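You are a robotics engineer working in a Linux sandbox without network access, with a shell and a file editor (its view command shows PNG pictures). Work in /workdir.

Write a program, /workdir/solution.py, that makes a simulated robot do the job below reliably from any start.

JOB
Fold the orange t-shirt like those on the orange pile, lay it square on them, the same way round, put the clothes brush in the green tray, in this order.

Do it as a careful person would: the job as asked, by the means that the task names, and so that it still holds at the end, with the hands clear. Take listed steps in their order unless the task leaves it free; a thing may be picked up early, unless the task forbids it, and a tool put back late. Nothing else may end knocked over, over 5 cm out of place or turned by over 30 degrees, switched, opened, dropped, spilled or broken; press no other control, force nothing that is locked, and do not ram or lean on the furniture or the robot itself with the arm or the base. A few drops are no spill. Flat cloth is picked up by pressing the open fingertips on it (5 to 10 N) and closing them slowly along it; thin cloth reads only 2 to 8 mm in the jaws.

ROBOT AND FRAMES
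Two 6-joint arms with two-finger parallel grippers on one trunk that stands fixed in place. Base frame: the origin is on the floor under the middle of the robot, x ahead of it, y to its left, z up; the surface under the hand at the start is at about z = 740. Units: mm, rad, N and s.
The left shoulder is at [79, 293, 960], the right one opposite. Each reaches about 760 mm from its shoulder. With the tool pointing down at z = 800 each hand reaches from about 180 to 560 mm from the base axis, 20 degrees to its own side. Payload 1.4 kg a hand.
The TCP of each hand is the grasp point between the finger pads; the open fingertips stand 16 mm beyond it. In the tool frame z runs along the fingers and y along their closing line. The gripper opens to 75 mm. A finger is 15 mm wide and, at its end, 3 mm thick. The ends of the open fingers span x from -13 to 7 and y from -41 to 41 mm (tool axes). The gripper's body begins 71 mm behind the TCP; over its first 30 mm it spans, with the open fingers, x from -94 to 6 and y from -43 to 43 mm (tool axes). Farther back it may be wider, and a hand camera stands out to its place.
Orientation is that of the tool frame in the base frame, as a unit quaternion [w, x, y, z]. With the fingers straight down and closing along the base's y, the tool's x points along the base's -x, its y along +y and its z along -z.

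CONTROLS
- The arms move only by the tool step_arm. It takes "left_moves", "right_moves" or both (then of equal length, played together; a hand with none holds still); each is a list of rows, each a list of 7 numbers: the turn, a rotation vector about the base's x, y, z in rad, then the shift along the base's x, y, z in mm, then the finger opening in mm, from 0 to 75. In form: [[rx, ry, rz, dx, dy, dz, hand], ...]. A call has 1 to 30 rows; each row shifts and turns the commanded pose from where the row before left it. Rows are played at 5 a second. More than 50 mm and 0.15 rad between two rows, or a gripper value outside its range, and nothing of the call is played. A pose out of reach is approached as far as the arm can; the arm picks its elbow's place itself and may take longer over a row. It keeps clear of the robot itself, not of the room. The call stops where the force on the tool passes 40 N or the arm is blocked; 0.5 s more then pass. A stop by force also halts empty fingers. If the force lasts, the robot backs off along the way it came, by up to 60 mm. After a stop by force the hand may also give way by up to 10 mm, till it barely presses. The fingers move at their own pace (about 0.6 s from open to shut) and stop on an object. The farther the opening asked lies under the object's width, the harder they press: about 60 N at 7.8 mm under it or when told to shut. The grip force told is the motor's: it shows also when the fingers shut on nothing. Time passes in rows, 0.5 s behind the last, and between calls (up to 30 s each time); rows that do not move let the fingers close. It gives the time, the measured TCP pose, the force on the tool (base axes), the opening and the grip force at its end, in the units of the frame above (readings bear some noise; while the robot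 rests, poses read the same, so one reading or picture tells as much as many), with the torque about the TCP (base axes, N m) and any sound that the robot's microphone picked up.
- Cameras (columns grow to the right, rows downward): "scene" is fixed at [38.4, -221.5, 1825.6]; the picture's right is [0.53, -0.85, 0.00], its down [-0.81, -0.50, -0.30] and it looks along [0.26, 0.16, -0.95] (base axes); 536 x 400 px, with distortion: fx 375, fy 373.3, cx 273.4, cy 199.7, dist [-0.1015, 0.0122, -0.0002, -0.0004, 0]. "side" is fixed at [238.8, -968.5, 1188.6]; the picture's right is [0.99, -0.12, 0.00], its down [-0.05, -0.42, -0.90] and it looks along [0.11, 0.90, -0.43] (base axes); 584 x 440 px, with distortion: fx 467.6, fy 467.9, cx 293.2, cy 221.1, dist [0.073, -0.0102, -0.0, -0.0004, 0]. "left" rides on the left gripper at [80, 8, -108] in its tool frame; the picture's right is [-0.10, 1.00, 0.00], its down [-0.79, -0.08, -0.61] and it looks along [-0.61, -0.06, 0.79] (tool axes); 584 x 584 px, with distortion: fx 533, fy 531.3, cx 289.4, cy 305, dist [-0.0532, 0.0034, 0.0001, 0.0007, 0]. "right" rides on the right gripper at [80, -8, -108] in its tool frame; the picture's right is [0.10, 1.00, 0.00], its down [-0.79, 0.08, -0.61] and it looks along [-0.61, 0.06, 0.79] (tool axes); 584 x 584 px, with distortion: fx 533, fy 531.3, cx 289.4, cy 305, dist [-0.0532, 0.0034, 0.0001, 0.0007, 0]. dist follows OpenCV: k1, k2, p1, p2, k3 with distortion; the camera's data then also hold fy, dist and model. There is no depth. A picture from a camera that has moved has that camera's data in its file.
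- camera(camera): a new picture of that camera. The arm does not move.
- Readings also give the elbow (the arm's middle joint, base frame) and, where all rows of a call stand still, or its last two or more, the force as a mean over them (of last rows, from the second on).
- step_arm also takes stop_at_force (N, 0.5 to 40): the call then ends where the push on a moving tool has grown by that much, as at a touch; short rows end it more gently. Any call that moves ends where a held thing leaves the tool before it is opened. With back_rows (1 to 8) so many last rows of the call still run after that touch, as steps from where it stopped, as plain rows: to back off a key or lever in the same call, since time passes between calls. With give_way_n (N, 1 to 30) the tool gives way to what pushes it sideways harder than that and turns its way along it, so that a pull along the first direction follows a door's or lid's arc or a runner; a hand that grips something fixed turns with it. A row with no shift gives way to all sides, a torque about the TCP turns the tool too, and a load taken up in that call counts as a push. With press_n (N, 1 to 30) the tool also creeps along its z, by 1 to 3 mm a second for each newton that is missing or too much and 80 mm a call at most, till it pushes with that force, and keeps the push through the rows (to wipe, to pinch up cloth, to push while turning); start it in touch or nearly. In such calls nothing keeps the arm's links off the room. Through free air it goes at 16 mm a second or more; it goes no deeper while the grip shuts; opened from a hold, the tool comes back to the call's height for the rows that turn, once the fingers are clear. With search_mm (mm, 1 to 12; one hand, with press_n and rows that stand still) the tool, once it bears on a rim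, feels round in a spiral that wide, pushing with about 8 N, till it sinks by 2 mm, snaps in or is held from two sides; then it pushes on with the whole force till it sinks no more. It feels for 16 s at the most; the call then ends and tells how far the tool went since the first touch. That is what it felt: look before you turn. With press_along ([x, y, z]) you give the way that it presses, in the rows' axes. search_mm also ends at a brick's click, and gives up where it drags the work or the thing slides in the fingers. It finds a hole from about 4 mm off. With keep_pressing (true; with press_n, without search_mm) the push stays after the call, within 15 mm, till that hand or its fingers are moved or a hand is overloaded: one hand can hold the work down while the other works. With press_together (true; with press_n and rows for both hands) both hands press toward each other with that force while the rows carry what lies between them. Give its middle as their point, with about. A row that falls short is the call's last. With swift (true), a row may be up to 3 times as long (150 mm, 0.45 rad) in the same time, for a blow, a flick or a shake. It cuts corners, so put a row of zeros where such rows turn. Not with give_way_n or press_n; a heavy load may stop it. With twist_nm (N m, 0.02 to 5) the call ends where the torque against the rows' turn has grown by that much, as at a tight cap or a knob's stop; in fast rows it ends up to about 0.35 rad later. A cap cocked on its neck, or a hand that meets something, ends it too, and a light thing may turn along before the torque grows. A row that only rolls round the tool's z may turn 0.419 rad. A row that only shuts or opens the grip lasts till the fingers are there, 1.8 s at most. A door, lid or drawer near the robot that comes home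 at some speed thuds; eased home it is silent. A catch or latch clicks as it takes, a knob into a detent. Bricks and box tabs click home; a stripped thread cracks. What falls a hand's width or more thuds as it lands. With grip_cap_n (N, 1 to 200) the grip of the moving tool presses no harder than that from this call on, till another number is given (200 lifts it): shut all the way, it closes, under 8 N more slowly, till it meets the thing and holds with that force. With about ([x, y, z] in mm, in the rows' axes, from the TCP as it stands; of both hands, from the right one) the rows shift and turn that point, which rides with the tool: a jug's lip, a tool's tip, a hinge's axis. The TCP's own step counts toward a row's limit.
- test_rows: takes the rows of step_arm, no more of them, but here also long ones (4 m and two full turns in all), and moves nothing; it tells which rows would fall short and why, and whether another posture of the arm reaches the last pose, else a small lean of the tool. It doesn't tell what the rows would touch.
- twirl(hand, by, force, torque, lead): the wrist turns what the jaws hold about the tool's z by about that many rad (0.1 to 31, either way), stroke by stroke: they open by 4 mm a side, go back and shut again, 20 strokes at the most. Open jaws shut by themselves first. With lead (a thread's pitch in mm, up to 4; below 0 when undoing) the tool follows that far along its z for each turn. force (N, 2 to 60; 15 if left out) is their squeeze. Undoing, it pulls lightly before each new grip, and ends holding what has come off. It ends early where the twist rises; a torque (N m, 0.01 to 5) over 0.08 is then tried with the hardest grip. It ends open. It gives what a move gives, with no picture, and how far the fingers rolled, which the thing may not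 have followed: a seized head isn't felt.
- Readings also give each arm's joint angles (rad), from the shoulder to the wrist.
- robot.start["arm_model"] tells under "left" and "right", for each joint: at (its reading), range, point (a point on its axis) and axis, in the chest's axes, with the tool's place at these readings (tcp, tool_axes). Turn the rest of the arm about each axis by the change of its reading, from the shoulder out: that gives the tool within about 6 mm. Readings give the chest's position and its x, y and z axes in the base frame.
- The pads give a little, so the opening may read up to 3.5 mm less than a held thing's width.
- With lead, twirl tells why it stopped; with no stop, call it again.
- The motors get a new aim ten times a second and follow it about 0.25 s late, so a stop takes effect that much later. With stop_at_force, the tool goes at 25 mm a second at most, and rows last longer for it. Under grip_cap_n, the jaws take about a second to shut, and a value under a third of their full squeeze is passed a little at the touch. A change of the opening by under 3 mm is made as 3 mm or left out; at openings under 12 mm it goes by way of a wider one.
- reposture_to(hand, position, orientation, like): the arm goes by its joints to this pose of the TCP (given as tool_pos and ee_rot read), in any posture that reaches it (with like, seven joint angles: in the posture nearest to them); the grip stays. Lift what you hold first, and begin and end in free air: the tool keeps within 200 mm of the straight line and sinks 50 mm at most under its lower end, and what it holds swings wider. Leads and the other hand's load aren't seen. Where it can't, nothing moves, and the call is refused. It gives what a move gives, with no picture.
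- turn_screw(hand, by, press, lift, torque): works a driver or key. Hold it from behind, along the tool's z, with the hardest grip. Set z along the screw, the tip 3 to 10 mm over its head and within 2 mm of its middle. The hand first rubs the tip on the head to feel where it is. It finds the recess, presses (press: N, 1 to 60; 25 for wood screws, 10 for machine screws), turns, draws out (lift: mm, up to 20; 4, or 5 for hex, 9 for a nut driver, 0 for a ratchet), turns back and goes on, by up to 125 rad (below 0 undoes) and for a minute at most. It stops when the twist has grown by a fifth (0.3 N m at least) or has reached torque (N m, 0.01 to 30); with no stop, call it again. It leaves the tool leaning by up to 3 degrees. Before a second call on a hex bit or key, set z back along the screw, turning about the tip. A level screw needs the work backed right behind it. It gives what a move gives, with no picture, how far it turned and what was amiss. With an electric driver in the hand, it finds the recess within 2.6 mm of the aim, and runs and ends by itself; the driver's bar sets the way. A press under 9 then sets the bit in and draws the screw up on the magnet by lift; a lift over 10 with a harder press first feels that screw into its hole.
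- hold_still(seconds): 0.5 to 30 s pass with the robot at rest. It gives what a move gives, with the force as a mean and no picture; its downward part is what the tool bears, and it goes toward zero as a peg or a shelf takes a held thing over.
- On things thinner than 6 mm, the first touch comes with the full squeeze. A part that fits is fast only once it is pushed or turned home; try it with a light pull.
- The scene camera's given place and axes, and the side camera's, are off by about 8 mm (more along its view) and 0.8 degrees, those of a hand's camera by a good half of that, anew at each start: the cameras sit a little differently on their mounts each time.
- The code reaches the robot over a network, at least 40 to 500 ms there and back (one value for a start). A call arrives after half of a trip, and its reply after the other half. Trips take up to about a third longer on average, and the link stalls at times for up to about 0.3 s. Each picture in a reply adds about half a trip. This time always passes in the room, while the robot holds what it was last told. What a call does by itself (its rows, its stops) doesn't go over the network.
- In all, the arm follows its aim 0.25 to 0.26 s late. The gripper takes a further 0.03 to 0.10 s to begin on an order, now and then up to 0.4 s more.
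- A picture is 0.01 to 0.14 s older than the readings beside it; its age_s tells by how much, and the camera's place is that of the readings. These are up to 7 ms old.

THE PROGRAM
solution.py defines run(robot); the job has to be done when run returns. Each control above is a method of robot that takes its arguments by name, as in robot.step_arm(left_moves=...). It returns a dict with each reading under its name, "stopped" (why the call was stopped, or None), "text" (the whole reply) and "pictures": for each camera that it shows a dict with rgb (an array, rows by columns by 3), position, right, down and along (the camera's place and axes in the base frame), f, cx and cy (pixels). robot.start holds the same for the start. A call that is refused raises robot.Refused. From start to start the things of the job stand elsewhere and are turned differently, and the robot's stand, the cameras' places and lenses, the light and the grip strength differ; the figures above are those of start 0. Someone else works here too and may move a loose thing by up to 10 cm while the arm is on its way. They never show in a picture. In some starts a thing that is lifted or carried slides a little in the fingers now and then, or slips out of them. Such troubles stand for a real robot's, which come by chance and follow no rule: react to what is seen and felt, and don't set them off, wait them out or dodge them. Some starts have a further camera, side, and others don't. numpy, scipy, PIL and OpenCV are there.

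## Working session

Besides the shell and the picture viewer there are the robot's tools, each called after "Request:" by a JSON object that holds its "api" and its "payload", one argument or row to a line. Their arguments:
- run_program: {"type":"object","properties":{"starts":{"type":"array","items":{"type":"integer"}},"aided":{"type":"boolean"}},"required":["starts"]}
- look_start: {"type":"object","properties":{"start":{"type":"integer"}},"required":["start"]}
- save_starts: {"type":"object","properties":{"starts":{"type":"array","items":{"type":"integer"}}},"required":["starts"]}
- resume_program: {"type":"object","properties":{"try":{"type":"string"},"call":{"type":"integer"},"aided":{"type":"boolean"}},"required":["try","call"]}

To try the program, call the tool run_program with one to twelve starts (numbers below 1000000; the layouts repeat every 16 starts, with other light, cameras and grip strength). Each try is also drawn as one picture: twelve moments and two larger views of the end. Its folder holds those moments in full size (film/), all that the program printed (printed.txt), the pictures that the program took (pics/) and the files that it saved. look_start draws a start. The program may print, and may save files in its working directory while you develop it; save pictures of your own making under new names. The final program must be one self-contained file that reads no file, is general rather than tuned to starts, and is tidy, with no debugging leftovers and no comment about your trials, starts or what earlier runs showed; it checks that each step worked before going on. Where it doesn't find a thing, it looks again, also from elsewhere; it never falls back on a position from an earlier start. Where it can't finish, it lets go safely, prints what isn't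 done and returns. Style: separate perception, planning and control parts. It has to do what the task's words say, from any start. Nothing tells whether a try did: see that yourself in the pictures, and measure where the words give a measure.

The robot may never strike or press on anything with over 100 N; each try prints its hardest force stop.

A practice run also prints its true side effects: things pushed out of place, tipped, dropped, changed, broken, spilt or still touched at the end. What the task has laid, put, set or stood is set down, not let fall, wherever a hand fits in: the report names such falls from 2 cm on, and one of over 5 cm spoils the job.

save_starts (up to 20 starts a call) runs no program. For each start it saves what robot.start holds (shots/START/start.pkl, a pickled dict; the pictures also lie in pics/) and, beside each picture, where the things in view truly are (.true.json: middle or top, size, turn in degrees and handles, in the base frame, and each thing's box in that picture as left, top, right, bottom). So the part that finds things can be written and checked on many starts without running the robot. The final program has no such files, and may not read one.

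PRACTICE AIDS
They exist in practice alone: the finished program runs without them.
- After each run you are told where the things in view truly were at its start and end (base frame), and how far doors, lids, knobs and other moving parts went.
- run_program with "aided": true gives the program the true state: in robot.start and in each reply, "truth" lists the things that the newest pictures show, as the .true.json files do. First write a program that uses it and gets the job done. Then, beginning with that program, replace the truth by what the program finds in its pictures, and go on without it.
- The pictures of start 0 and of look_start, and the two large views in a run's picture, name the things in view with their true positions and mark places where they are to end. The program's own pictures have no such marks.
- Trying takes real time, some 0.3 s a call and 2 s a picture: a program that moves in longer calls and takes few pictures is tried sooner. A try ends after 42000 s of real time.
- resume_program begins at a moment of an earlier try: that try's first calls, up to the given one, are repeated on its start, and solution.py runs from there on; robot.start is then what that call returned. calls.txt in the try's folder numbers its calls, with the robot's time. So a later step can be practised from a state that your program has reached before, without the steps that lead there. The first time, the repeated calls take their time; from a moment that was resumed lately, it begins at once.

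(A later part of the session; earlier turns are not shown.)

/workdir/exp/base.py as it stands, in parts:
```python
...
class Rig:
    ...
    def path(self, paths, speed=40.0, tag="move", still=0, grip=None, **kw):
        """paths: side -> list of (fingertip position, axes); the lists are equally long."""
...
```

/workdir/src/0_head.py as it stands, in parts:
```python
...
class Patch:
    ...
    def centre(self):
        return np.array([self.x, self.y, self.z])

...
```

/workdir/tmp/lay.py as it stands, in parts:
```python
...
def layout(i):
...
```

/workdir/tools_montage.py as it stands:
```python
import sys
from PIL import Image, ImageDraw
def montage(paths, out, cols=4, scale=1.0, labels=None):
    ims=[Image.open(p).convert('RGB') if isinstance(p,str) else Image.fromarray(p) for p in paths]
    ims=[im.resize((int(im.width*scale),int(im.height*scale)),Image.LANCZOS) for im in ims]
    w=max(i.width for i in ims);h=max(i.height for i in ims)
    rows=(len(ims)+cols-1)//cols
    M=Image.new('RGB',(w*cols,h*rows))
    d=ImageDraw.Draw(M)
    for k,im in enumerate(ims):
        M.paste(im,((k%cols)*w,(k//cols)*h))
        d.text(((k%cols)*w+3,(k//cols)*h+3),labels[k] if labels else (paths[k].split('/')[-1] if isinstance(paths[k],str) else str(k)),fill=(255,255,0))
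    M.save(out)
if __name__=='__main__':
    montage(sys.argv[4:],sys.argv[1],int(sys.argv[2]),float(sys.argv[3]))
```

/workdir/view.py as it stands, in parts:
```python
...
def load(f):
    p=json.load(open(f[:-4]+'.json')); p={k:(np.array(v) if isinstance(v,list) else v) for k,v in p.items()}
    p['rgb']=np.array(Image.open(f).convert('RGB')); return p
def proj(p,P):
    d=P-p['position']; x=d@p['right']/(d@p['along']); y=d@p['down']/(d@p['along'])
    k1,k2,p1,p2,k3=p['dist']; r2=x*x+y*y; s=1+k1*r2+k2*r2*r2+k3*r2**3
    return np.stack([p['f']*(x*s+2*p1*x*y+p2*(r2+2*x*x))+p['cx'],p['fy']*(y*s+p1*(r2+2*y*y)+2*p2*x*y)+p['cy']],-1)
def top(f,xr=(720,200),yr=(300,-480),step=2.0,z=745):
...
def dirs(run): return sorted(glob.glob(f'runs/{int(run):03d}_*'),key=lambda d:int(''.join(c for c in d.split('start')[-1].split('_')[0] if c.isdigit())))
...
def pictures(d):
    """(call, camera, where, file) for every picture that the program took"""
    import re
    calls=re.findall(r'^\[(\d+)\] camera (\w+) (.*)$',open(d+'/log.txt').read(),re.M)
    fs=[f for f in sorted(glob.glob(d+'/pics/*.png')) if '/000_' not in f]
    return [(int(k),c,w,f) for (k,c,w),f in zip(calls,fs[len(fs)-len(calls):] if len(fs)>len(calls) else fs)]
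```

View /workdir/tmp/a.png

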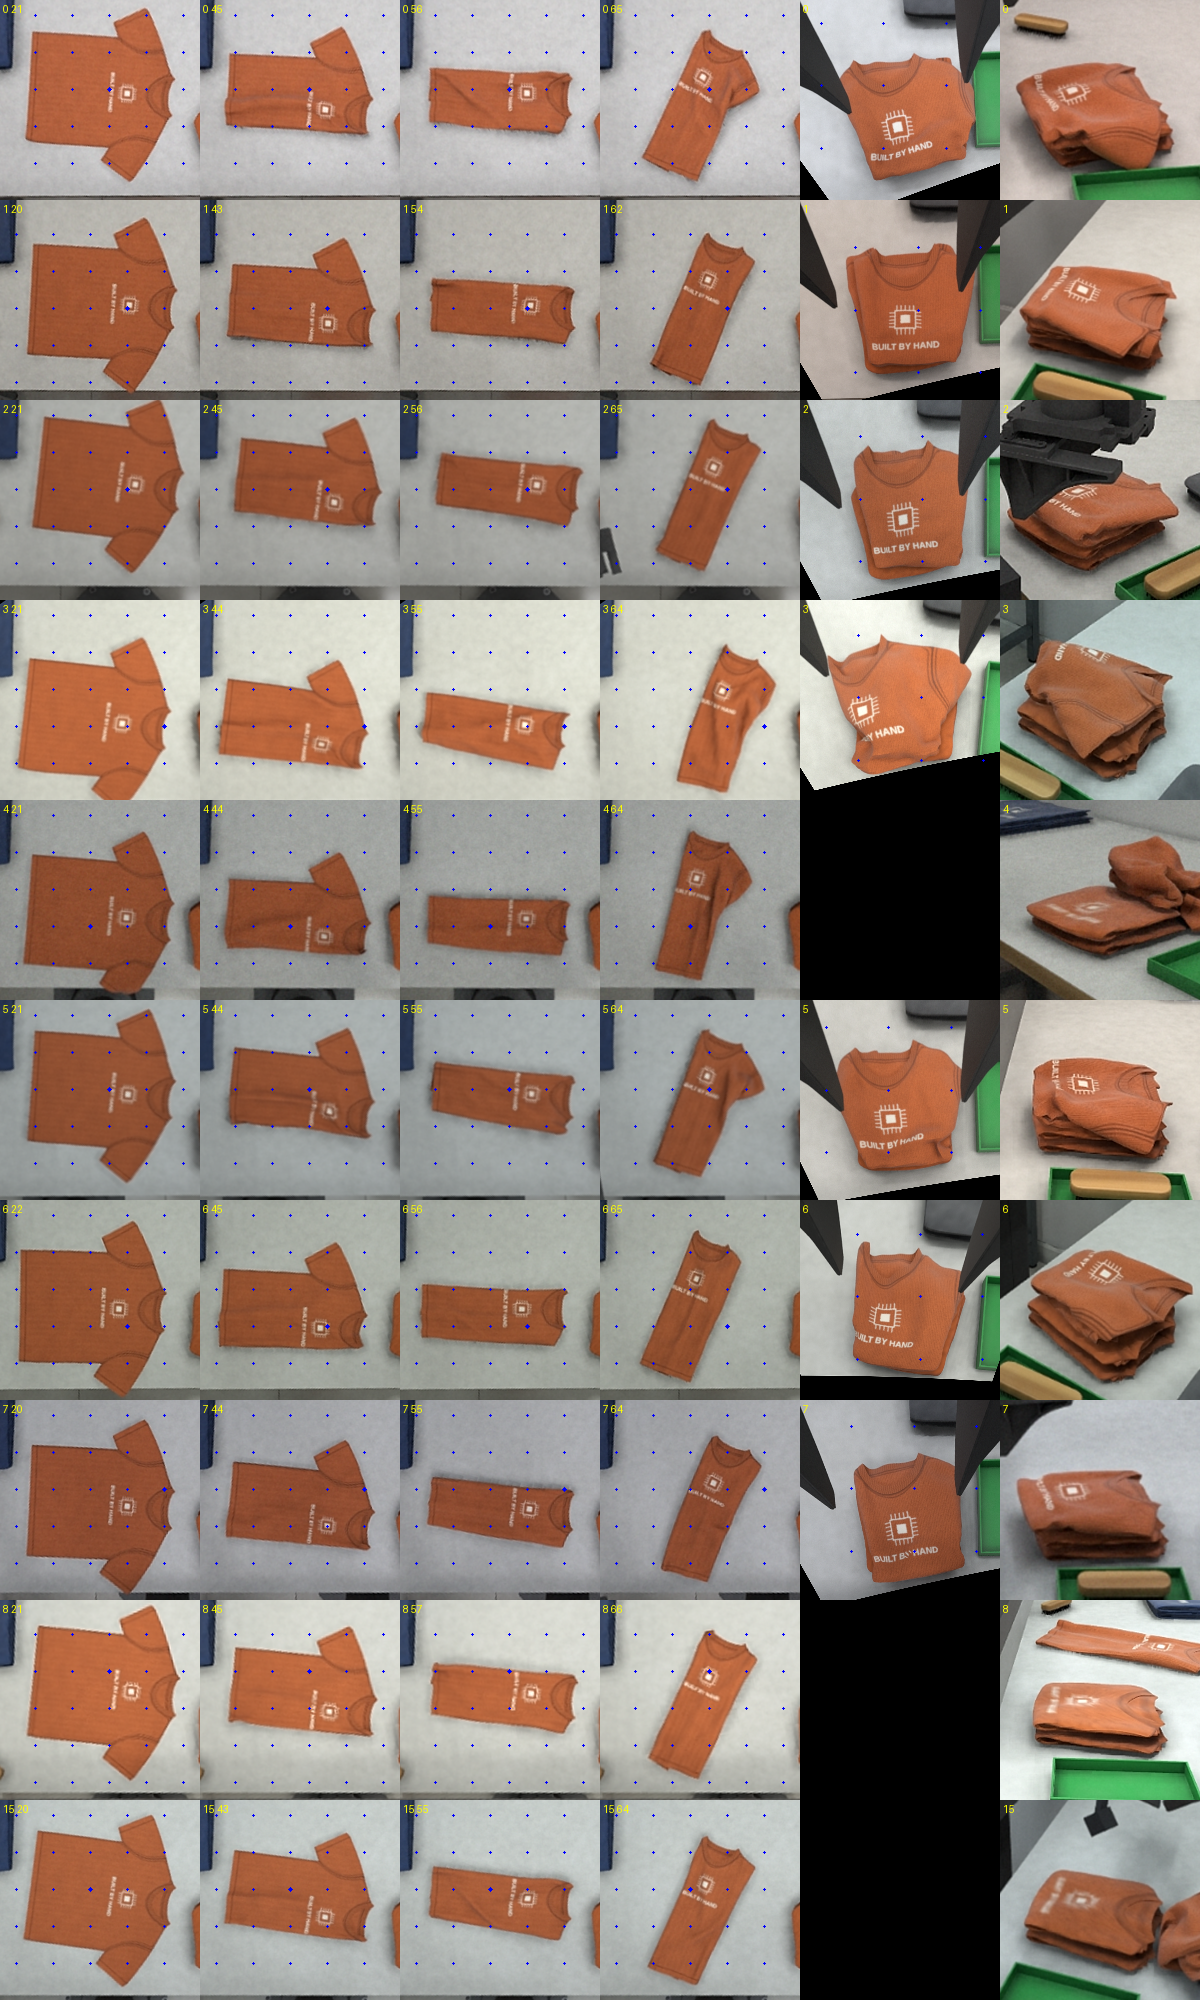

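```bash
cd /workdir && d=$(ls -d runs/016_*start8); grep -v "^{" $d/log.txt | sed -n '/find pile/,$p' | cut -c1-330 | head -24; echo; d=$(ls -d runs/016_*start2); grep -v "^{" $d/log.txt | grep -v brush | sed -n '/find pile/,$p' | cut -c1-200 | head -18;  d=$(ls -d runs/016_*start6); grep -v "^{" $d/log.txt | grep -v brush | sed -n '/find pile/,$p' | cut -c1-200 | head -18
```

```text
   > find pile (330,-331,774 -3.0d 188x171)
[68] hang<travel<approach<take<lay_on_pile<inspec t=181.1 cpu=0.1 | l23 [308 248 906] [-27  14   0] F=[-2  0  0] w=55.1 | r23 [ 222 -341  912] [-25  13   0] F=[ 0 -1  1] w=54.7
      NOTE right hand out of reach, approached as far as the arm can: row 7 (row 7: the arm would meet the robot's body; short by 13.0 mm and 0.052 rad)
[69] hang<travel<approach<take<lay_on_pile<inspec t=182.1 cpu=0.0 | l17 [313 239 900] [-31  15   0] F=[4 0 0] w=55.1 | r17 [ 222 -341  912] [-25  13   0] F=[0 0 2] w=54.7
      NOTE right hand out of reach, approached as far as the arm can: row 1 (row 1: the arm would meet the robot's body; short by 23.0 mm and 0.087 rad)
[70] hang<travel<approach<take<lay_on_pile<inspec t=183.2 cpu=0.0 | l17 [316 233 897] [-34  15   0] F=[-3  1 -1] w=55.1 | r17 [ 222 -341  912] [-25  13   0] F=[0 0 1] w=54.7
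      NOTE right hand out of reach, approached as far as the arm can: row 1 (row 1: the arm would meet the robot's body; short by 22.0 mm and 0.087 rad)
[71] hang<travel<approach<take<lay_on_pile<inspec t=184.3 cpu=0.0 | l17 [322 227 893] [-37  16   0] F=[-1  0  2] w=55.1 | r17 [ 222 -341  912] [-25  13   0] F=[1 1 2] w=54.7
      NOTE right hand out of reach, approached as far as the arm can: row 1 (row 1: the arm would meet the robot's body; short by 24.0 mm and 0.087 rad)
[72] hang<travel<approach<take<lay_on_pile<inspec t=185.3 cpu=0.0 | l17 [326 221 886] [-40  17   0] F=[-4  0 -1] w=55.1 | r17 [ 222 -341  912] [-25  13   0] F=[-1  0  0] w=54.7
      NOTE right hand out of reach, approached as far as the arm can: row 1 (row 1: the arm would meet the robot's body; short by 23.0 mm and 0.105 rad)
[73] grip<let_go t=186.8 cpu=0.0 | l2 [327 220 886] [-40  17   0] F=[-3  0 -1] w=75.0 | r2 [ 222 -341  911] [-25  13   0] F=[-2  1  0] w=74.8
[74] hang<travel<let_go t=189.6 cpu=0.0 | l10 [258 331 962] [9 5 0] F=[ 0  0 -2] w=75.0 | r10 [ 256 -331  956] [-11   5   0] F=[-3  1 -2] w=74.8
[75] camera side 
   brush [251.0, 339.0, 755.0] 148.0 0

   > find pile (397,-279,773 5.9d 188x167)
[67] hang<travel<approach<take<lay_on_pile<inspec t=166.0 cpu=0.1 | l23 [485  99 782] [-114   34    0] F=[-6  2  1] w=54.8 | r23 [444  32 779] [67 34  0] F=[-1  0  2] w=54.8
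[68] camera scene disturbed<approach<take<lay_on_pile<inspect<
   > disturbed  False
[69] hang<pinch<take<lay_on_pile<inspect<stack_sh t=167.4 cpu=0.0 | l1 [486  99 753] [-114   34    0] F=[0 0 2] w=54.8 | r1 [445  34 754] [67 34  0] F=[-3 -2  3] w=54.8
[70] pinch<take<lay_on_pile<inspect<stack_shirt t=177.5 cpu=0.0 | l15 [490  91 742] [-113   36    2] F=[ 4  2 12] w=6.8 | r15 [455  44 750] [68 37 -1] F=[-1 -2 12] w=6.8
[71] hang<unload<lay_on_pile<inspect<stack_shirt t=178.7 cpu=0.0 | l2 [484  96 755] [-113   35    0] F=[ 0  0 -3] w=6.8 | r2 [445  35 762] [67 34  0] F=[ 2  0 -2] w=6.6
[72] hang<lay_on_pile<inspect<stack_shirt t=182.6 cpu=0.3 | l14 [484 100 993] [-103   54    8] F=[8 0 2] w=6.8 | r14 [446  34 993] [66 55  0] F=[5 3 1] w=6.6
[73] hang<lay_on_pile<inspect<stack_shirt t=187.6 cpu=0.0 | l21 [ 545 -230  994] [-84  58  37] F=[-4  5 -1] w=6.6 | r21 [ 550 -299  994] [ 87  54 -34] F=[ 3 -2  0] w=6.4
[74] camera scene hang<lay_on_pile<inspect<stack_shirt
[75] camera side hang<lay_on_pile<inspect<stack_shirt
[76] hang<lay_on_pile<inspect<stack_shirt t=194.1 cpu=0.0 | l25 [ 328 -251  808] [-84  34  39] F=[ 1 14  5] w=6.8 | r25 [ 329 -333  801] [ 87  28 -31] F=[  1 -13   1] w=6.4
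[77] grip<lay_on_pile<inspect<stack_shirt t=200.1 cpu=0.0 | l2 [ 328 -247  807] [-84  33  39] F=[-1  9  7] w=29.6 | r2 [ 328 -333  800] [ 88  27 -31] F=[-1 -9  2] w=30.4
[78] hang<lay_on_pile<inspect<stack_shirt t=202.4 cpu=0.0 | l7 [ 278 -243  868] [-84  36  -3] F=[ 2 -7  0] w=29.8 | r7 [ 292 -332  872] [86 33  5] F=[-2  1 -1] w=30.4
[79] travel<inspect<stack_shirt t=207.2 cpu=0.0 | l18 [257 325 957] [10  5  0] F=[-3  0 -2] w=29.8 | r18 [ 311 -289  989] [ 6 -3  0] F=[-4 -1 -2] w=74.6
[80] camera right inspect<stack_shirt
   > find tray (403,-455,754 0.0d 170x86)
   > find tray (403,-455,754 0.0d 170x86)
   > find pile (491,-265,770 -7.2d 184x171)
[67] hang<travel<approach<take<lay_on_pile<inspec t=163.0 cpu=0.2 | l23 [554 126 779] [-111   21    2] F=[-5  1  0] w=55.0 | r23 [517  30 778] [67 37  0] F=[0 0 2] w=54.9
[68] camera scene disturbed<approach<take<lay_on_pile<inspect<
   > disturbed  False
[69] hang<pinch<take<lay_on_pile<inspect<stack_sh t=164.3 cpu=0.1 | l1 [558 126 753] [-111   21    1] F=[0 0 1] w=55.0 | r1 [514  29 753] [67 37  0] F=[1 1 0] w=54.9
[70] pinch<take<lay_on_pile<inspect<stack_shirt t=174.4 cpu=0.0 | l15 [555 126 743] [-110   21    1] F=[ 2 -1 12] w=6.3 | r15 [524  43 736] [68 41 -1] F=[ 0 -1 12] w=6.0
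[71] hang<unload<lay_on_pile<inspect<stack_shirt t=176.0 cpu=0.0 | l2 [556 125 758] [-110   21    1] F=[ 1  0 -2] w=6.2 | r2 [515  32 745] [67 38  0] F=[ 0  0 -1] w=4.2
[72] hang<lay_on_pile<inspect<stack_shirt t=179.3 cpu=0.3 | l11 [556 122 989] [-98  55  14] F=[8 0 2] w=6.2 | r11 [516  32 991] [67 55  0] F=[6 4 1] w=4.2
[73] hang<lay_on_pile<inspect<stack_shirt t=184.6 cpu=0.0 | l23 [ 628 -232  995] [-92  57  82] F=[-6  5 -1] w=6.0 | r23 [ 610 -331  991] [ 82  56 -33] F=[-6  4 -2] w=4.0
[74] camera scene hang<lay_on_pile<inspect<stack_shirt
[75] camera side hang<lay_on_pile<inspect<stack_shirt
[76] hang<lay_on_pile<inspect<stack_shirt t=191.3 cpu=0.0 | l26 [ 424 -207  798] [-97  34  38] F=[ 0 -2  3] w=4.7 | r26 [ 407 -305  792] [ 84  34 -36] F=[-2  0  1] w=4.0
[77] grip<lay_on_pile<inspect<stack_shirt t=192.7 cpu=0.0 | l2 [ 423 -205  796] [-97  33  37] F=[-4  4  2] w=29.7 | r2 [ 407 -305  792] [ 84  34 -36] F=[ 1  0 -1] w=30.0
[78] hang<lay_on_pile<inspect<stack_shirt t=194.6 cpu=0.0 | l6 [ 399 -181  870] [-96  35   3] F=[-6  7  0] w=29.7 | r6 [ 381 -321  874] [83 34  0] F=[-4  2  0] w=30.0
[79] travel<inspect<stack_shirt t=199.9 cpu=0.0 | l22 [259 340 959] [10  5  0] F=[-2 -1 -1] w=29.7 | r22 [ 404 -270  985] [-7  2  2] F=[-6  0 -3] w=74.6
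[80] camera right inspect<stack_shirt
   > find tray (504,-436,754 0.0d 172x88)
   > find tray (504,-436,754 0.0d 172x88)
```

```bash
cd /workdir && python3 - <<'E'
import sys; sys.path.insert(0,'tmp')
from lay import layout
L=layout(0)
for k,v in L.items():
    if 'orange' in k: print(k,{a:b for a,b in v.items() if a!='box'})
from view import *
from tools_montage import montage
ims=[];lab=[]
for d in dirs('016'):
    n=int(d.split('start')[-1])
    if n not in (1,2,7,6): continue
    P=pictures(d)
    for k,c,w,f in P:
        if w.startswith('hang'):
            p=load(f); pc=np.array(layout(n)['folded orange t-shirt']['centre'])+[100,0,110]
            uv=proj(p,pc); dd=(pc-p['position'])@p['along']; r=230*p['f']/dd; size=380
            M=np.array([[size/2/r,0,size/2-uv[0]*size/2/r],[0,size/2/r,size/2-uv[1]*size/2/r]])
            ims.append(cv2.warpAffine(p['rgb'],M,(size,size),flags=cv2.INTER_CUBIC)); lab.append(f'{n} {c}')
montage(ims,'tmp/a.png',4,1,lab)
E
```

```text
orange shop t-shirt {'name': 'orange shop t-shirt', 'centre': [462.0, 35.0, 742.0], 'corners': [[662.0, 192.0, 743.0], [353.0, 261.0, 743.0], [369.0, -199.0, 743.0], [672.0, -109.0, 742.0]], 'top_z': 748.0, 'own_corners': [[672.0, -109.0, 742.0], [662.0, 192.0, 743.0], [353.0, 261.0, 743.0], [369.0, -199.0, 743.0]], 'lies_open': 1.0, 'neck': [282.0, 29.0, 742.0]}
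folded orange t-shirt {'name': 'folded orange t-shirt', 'centre': [377.0, -326.0, 770.0], 'size': [180.0, 199.0, 20.0], 'yaw': -76.0, 'tilt': 0, 'foot_top_z': [760.0, 781.0]}
folded orange t-shirt low {'name': 'folded orange t-shirt', 'centre': [384.0, -327.0, 750.0], 'size': [180.0, 199.0, 20.0], 'yaw': -78.0, 'tilt': 0, 'foot_top_z': [737.0, 762.0]}
```

View /workdir/tmp/a.png

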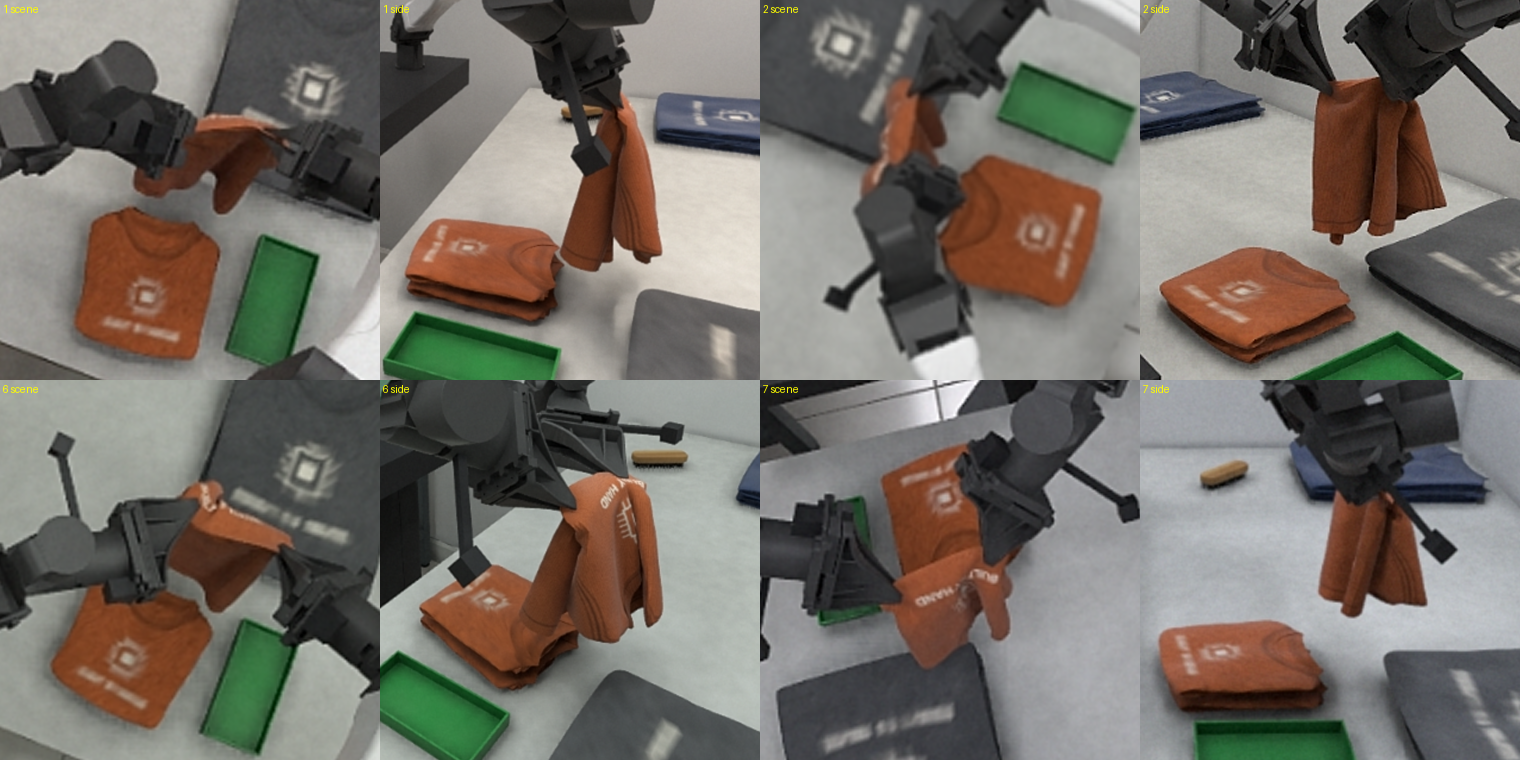

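```bash
cd /workdir
python3 - <<'E'
import sys; sys.path.insert(0,'tmp')
from lay import layout
from view import *
from tools_montage import montage
ims=[];lab=[]
def crop(f,c,half,size):
    p=load(f); uv=proj(p,np.array(c,float)); d=(np.array(c)-p['position'])@p['along']; r=half*p['f']/d
    M=np.array([[size/2/r,0,size/2-uv[0]*size/2/r],[0,size/2/r,size/2-uv[1]*size/2/r]])
    return cv2.warpAffine(p['rgb'],M,(size,size),flags=cv2.INTER_CUBIC)
for d in dirs('016'):
    n=int(d.split('start')[-1])
    if n not in (1,2,7): continue
    P=pictures(d); pc=np.array(layout(n)['folded orange t-shirt']['centre'])
    f=[f for k,c,w,f in P if w.startswith('inspect')][0]
    ims.append(cv2.resize(load(f)['rgb'],(440,440))); lab.append(str(n))
    f=[f for k,c,w,f in P if c=='scene'][-1]
    ims.append(top(f,(pc[0]+160,pc[0]-160),(pc[1]+160,pc[1]-160),320/440,z=795)[:440,:440]); lab.append('')
    f=[f for k,c,w,f in P if c=='side'][-1]
    ims.append(crop(f,pc+[0,0,15],150,440)); lab.append('')
montage(ims,'tmp/a.png',3,1,lab)
E
ls runs/016_*start7 runs/016_*start7/film
```

```text
runs/016_start7:
calls.txt
film
film.png
log.txt
pics
printed.txt
solution.py

runs/016_start7/film:
00_0s.png
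01_13s.png
02_34s.png
03_45s.png
04_77s.png
05_93s.png
06_123s.png
07_144s.png
08_170s.png
09_185s.png
10_209s.png
11_233s.png
```

View /workdir/tmp/a.png

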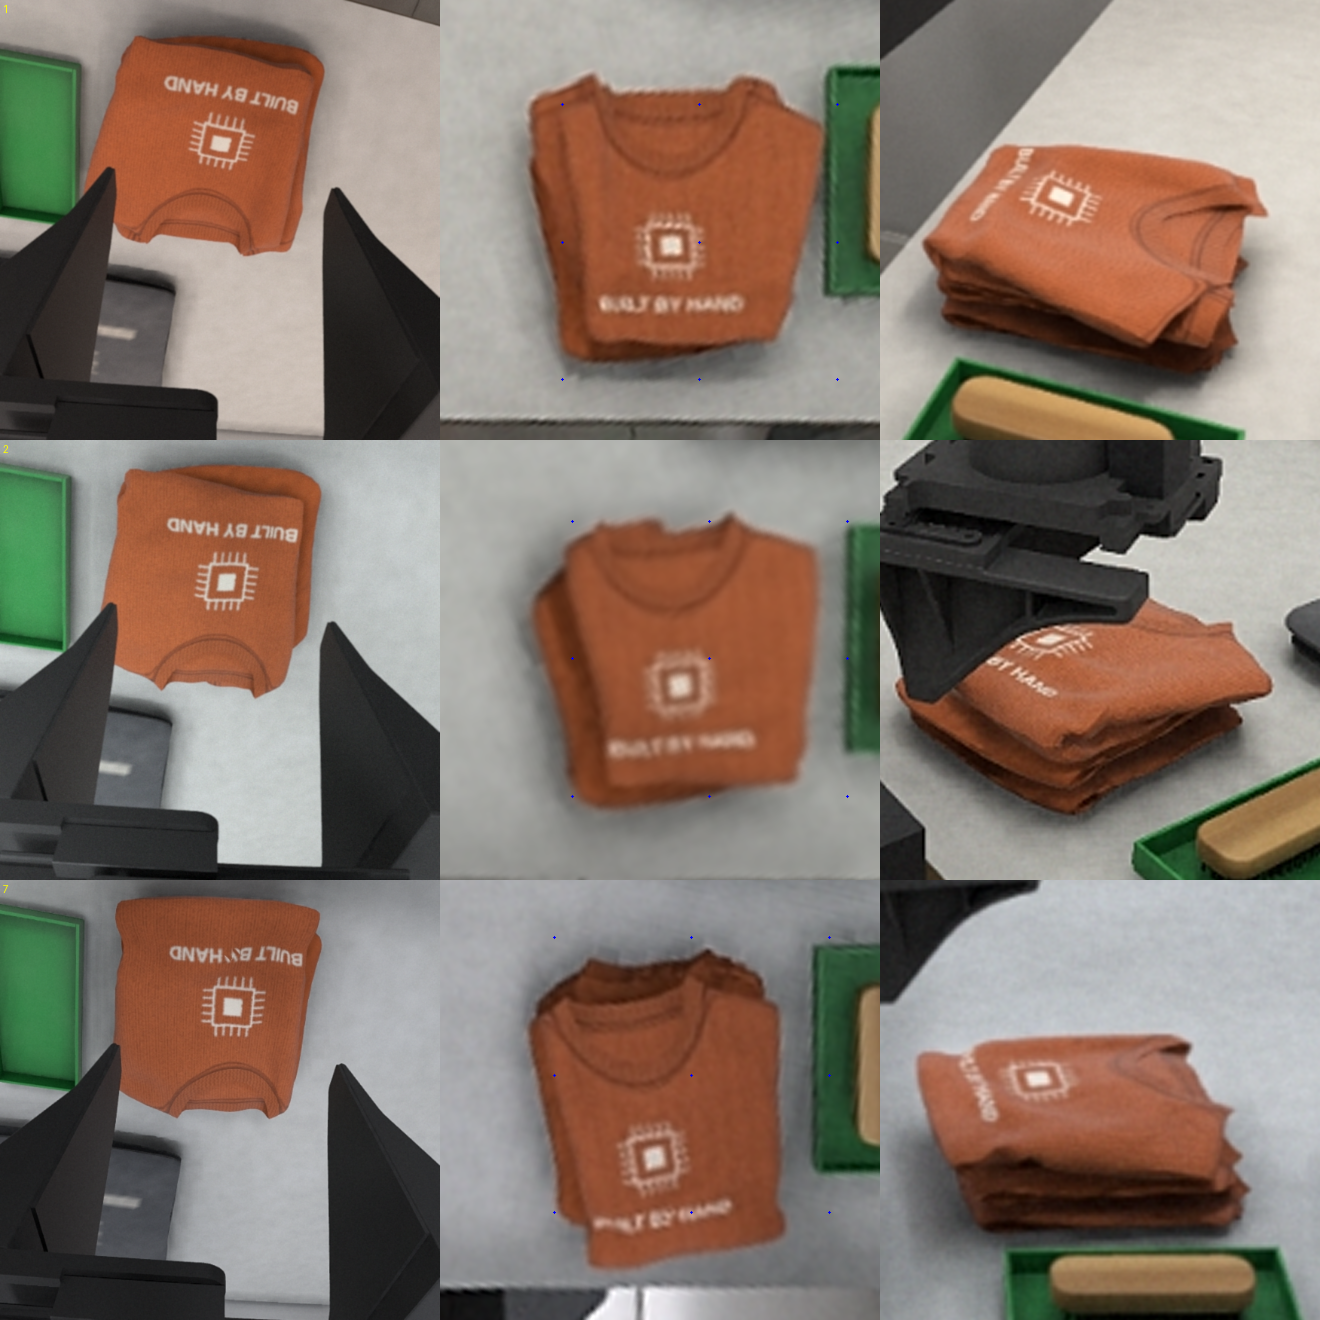

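```bash
cd /workdir && d=$(ls -d runs/016_*start0); grep -v "^{" $d/log.txt | sed -n '/camera right inspect/,$p' | cut -c1-250 | head -50
```

```text
[80] camera right inspect<stack_shirt
   brush [363.0, 385.0, 755.0] -51.0 0
[81] travel<find_brush<stow_brush t=225.5 cpu=0.0 | l6 [220 415 960] [35  5  0] F=[-1 -1 -2] w=29.5 | r6 [ 259 -337  960] [-10   5   0] F=[ 2 -1  1] w=74.6
[82] camera scene find_brush<stow_brush
   brush [363.0, 385.0, 755.0] -51.0 0
   > find brush (359,380,768 38.7d 123x40)
[83] travel<take_brush<carry_brush<stow_brush t=229.2 cpu=0.1 | l9 [336 366 811] [38  0  0] F=[0 1 0] w=75.0
[84] camera left hand_view<take_brush<carry_brush<stow_brush
   brush [363.0, 385.0, 755.0] -51.0 0
[85] take_brush<carry_brush<stow_brush t=230.8 cpu=0.0 | l1 [362 378 785] [39  0  0] F=[-3 -2  0] w=75.0
[86] take_brush<carry_brush<stow_brush t=233.0 cpu=0.0 | l5 [364 379 750] [39  0  0] F=[-1 -1  2] w=75.0
[87] grip<take_brush<carry_brush<stow_brush t=235.8 cpu=0.0 | l4 [364 379 750] [39  0  0] F=[ 0 -2  2] w=37.4
[88] carry_brush<stow_brush t=241.1 cpu=0.0 | l22 [332   1 791] [0 0 0] F=[0 1 2] w=37.4
[89] carry_brush<stow_brush t=243.3 cpu=0.0 | l5 [331   1 755] [0 0 0] F=[-1  1  1] w=37.4
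[90] grip<press<carry_brush<stow_brush t=245.6 cpu=0.0 | l7 [331   1 752] [0 0 0] F=[-1  2  4] w=37.4
[91] grip<press<carry_brush<stow_brush t=247.0 cpu=0.0 | l3 [331   0 752] [0 0 0] F=[ 1 -1  5] w=37.4
[92] grip<carry_brush<stow_brush t=248.8 cpu=0.0 | l2 [331   0 752] [0 0 0] F=[0 1 1] w=51.4
[93] rise<carry_brush<stow_brush t=250.3 cpu=0.0 | l3 [331   1 818] [0 0 0] F=[ 3 -3 -2] w=51.4
[94] travel<find_brush<stow_brush t=253.9 cpu=0.0 | l14 [255 336 960] [11  6  0] F=[ 0  0 -2] w=51.4 | r14 [ 259 -336  959] [-10   5   0] F=[-1  0 -1] w=74.6
[95] camera scene find_brush<stow_brush
   brush [336.0, 3.0, 755.0] -91.0 0
   > find brush (333,-2,768 0.0d 118x36)
[96] travel<stow_brush t=258.1 cpu=0.1 | l14 [254 337 961] [10  5  0] F=[-1 -1 -1] w=51.4 | r14 [ 100 -498  961] [-80   5   0] F=[-1  2 -2] w=74.6
[97] camera scene stow_brush
   brush [336.0, 3.0, 755.0] -91.0 0
   > find tray (397,-493,754 0.0d 170x86)
[98] travel<take_brush<carry_brush<stow_brush t=263.0 cpu=0.1 | r18 [312  -4 811] [-1  1  0] F=[-2 -1  2] w=74.6
[99] camera right hand_view<take_brush<carry_brush<stow_brush
   brush [336.0, 3.0, 755.0] -91.0 0
[100] take_brush<carry_brush<stow_brush t=264.7 cpu=0.0 | r1 [332  -5 785] [0 0 0] F=[-1  0  1] w=74.6
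[101] take_brush<carry_brush<stow_brush t=266.9 cpu=0.0 | r5 [332  -3 750] [0 0 0] F=[-4 -4  1] w=74.6
[102] grip<take_brush<carry_brush<stow_brush t=269.9 cpu=0.0 | r4 [332  -3 750] [0 0 0] F=[ 1 -1  3] w=37.5
[103] carry_brush<stow_brush t=272.3 cpu=0.0 STOP=stopped in row 5 (right hand): the held thing left the tool; the commanded pose is now the | r26 [335 -23 848] [0 0 0] F=[0 0 0] w=0.0
[104] rise<carry_brush<stow_brush t=273.8 cpu=0.0 | r3 [335 -24 917] [0 0 0] F=[-1  0 -2] w=0.0
[105] travel<find_brush<stow_brush t=278.2 cpu=0.0 | l18 [255 336 961] [10  5  0] F=[-1  0  0] w=51.4 | r18 [  96 -497  960] [-80   5   0] F=[ 0  2 -2] w=0.0
[106] camera scene find_brush<stow_brush
   brush [327.0, 31.0, 755.0] -121.0 0
   > find brush (324,26,768 -31.0d 117x40)
[107] camera scene stow_brush
   brush [327.0, 31.0, 755.0] -121.0 0
   > find tray (397,-493,754 0.0d 170x86)
[108] travel<take_brush<carry_brush<stow_brush t=282.0 cpu=0.2 STOP=stopped in row 8 (right hand): the arm was blocked (arm near the robot's body); the comman | r18 [ 160 -349  920] [-66   4   1] F=[-1  2 -2] w=75.0
      NOTE stops so far: 1
[109] grip<let_go t=283.4 cpu=0.0 | l2 [255 337 961] [10  5  0] F=[0 1 1] w=75.0 | r2 [ 160 -349  920] [-66   4   1] F=[-1  0 -2] w=75.0
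      NOTE stops so far: 1
[110] travel<let_go t=287.1 cpu=0.0 | l14 [253 336 960] [10  5  0] F=[2 1 1] w=75.0 | r14 [ 260 -337  961] [-10   5   0] F=[-3 -1 -1] w=75.0
      NOTE stops so far: 1
[111] camera side 
   brush [327.0, 31.0, 755.0] -121.0 0
```

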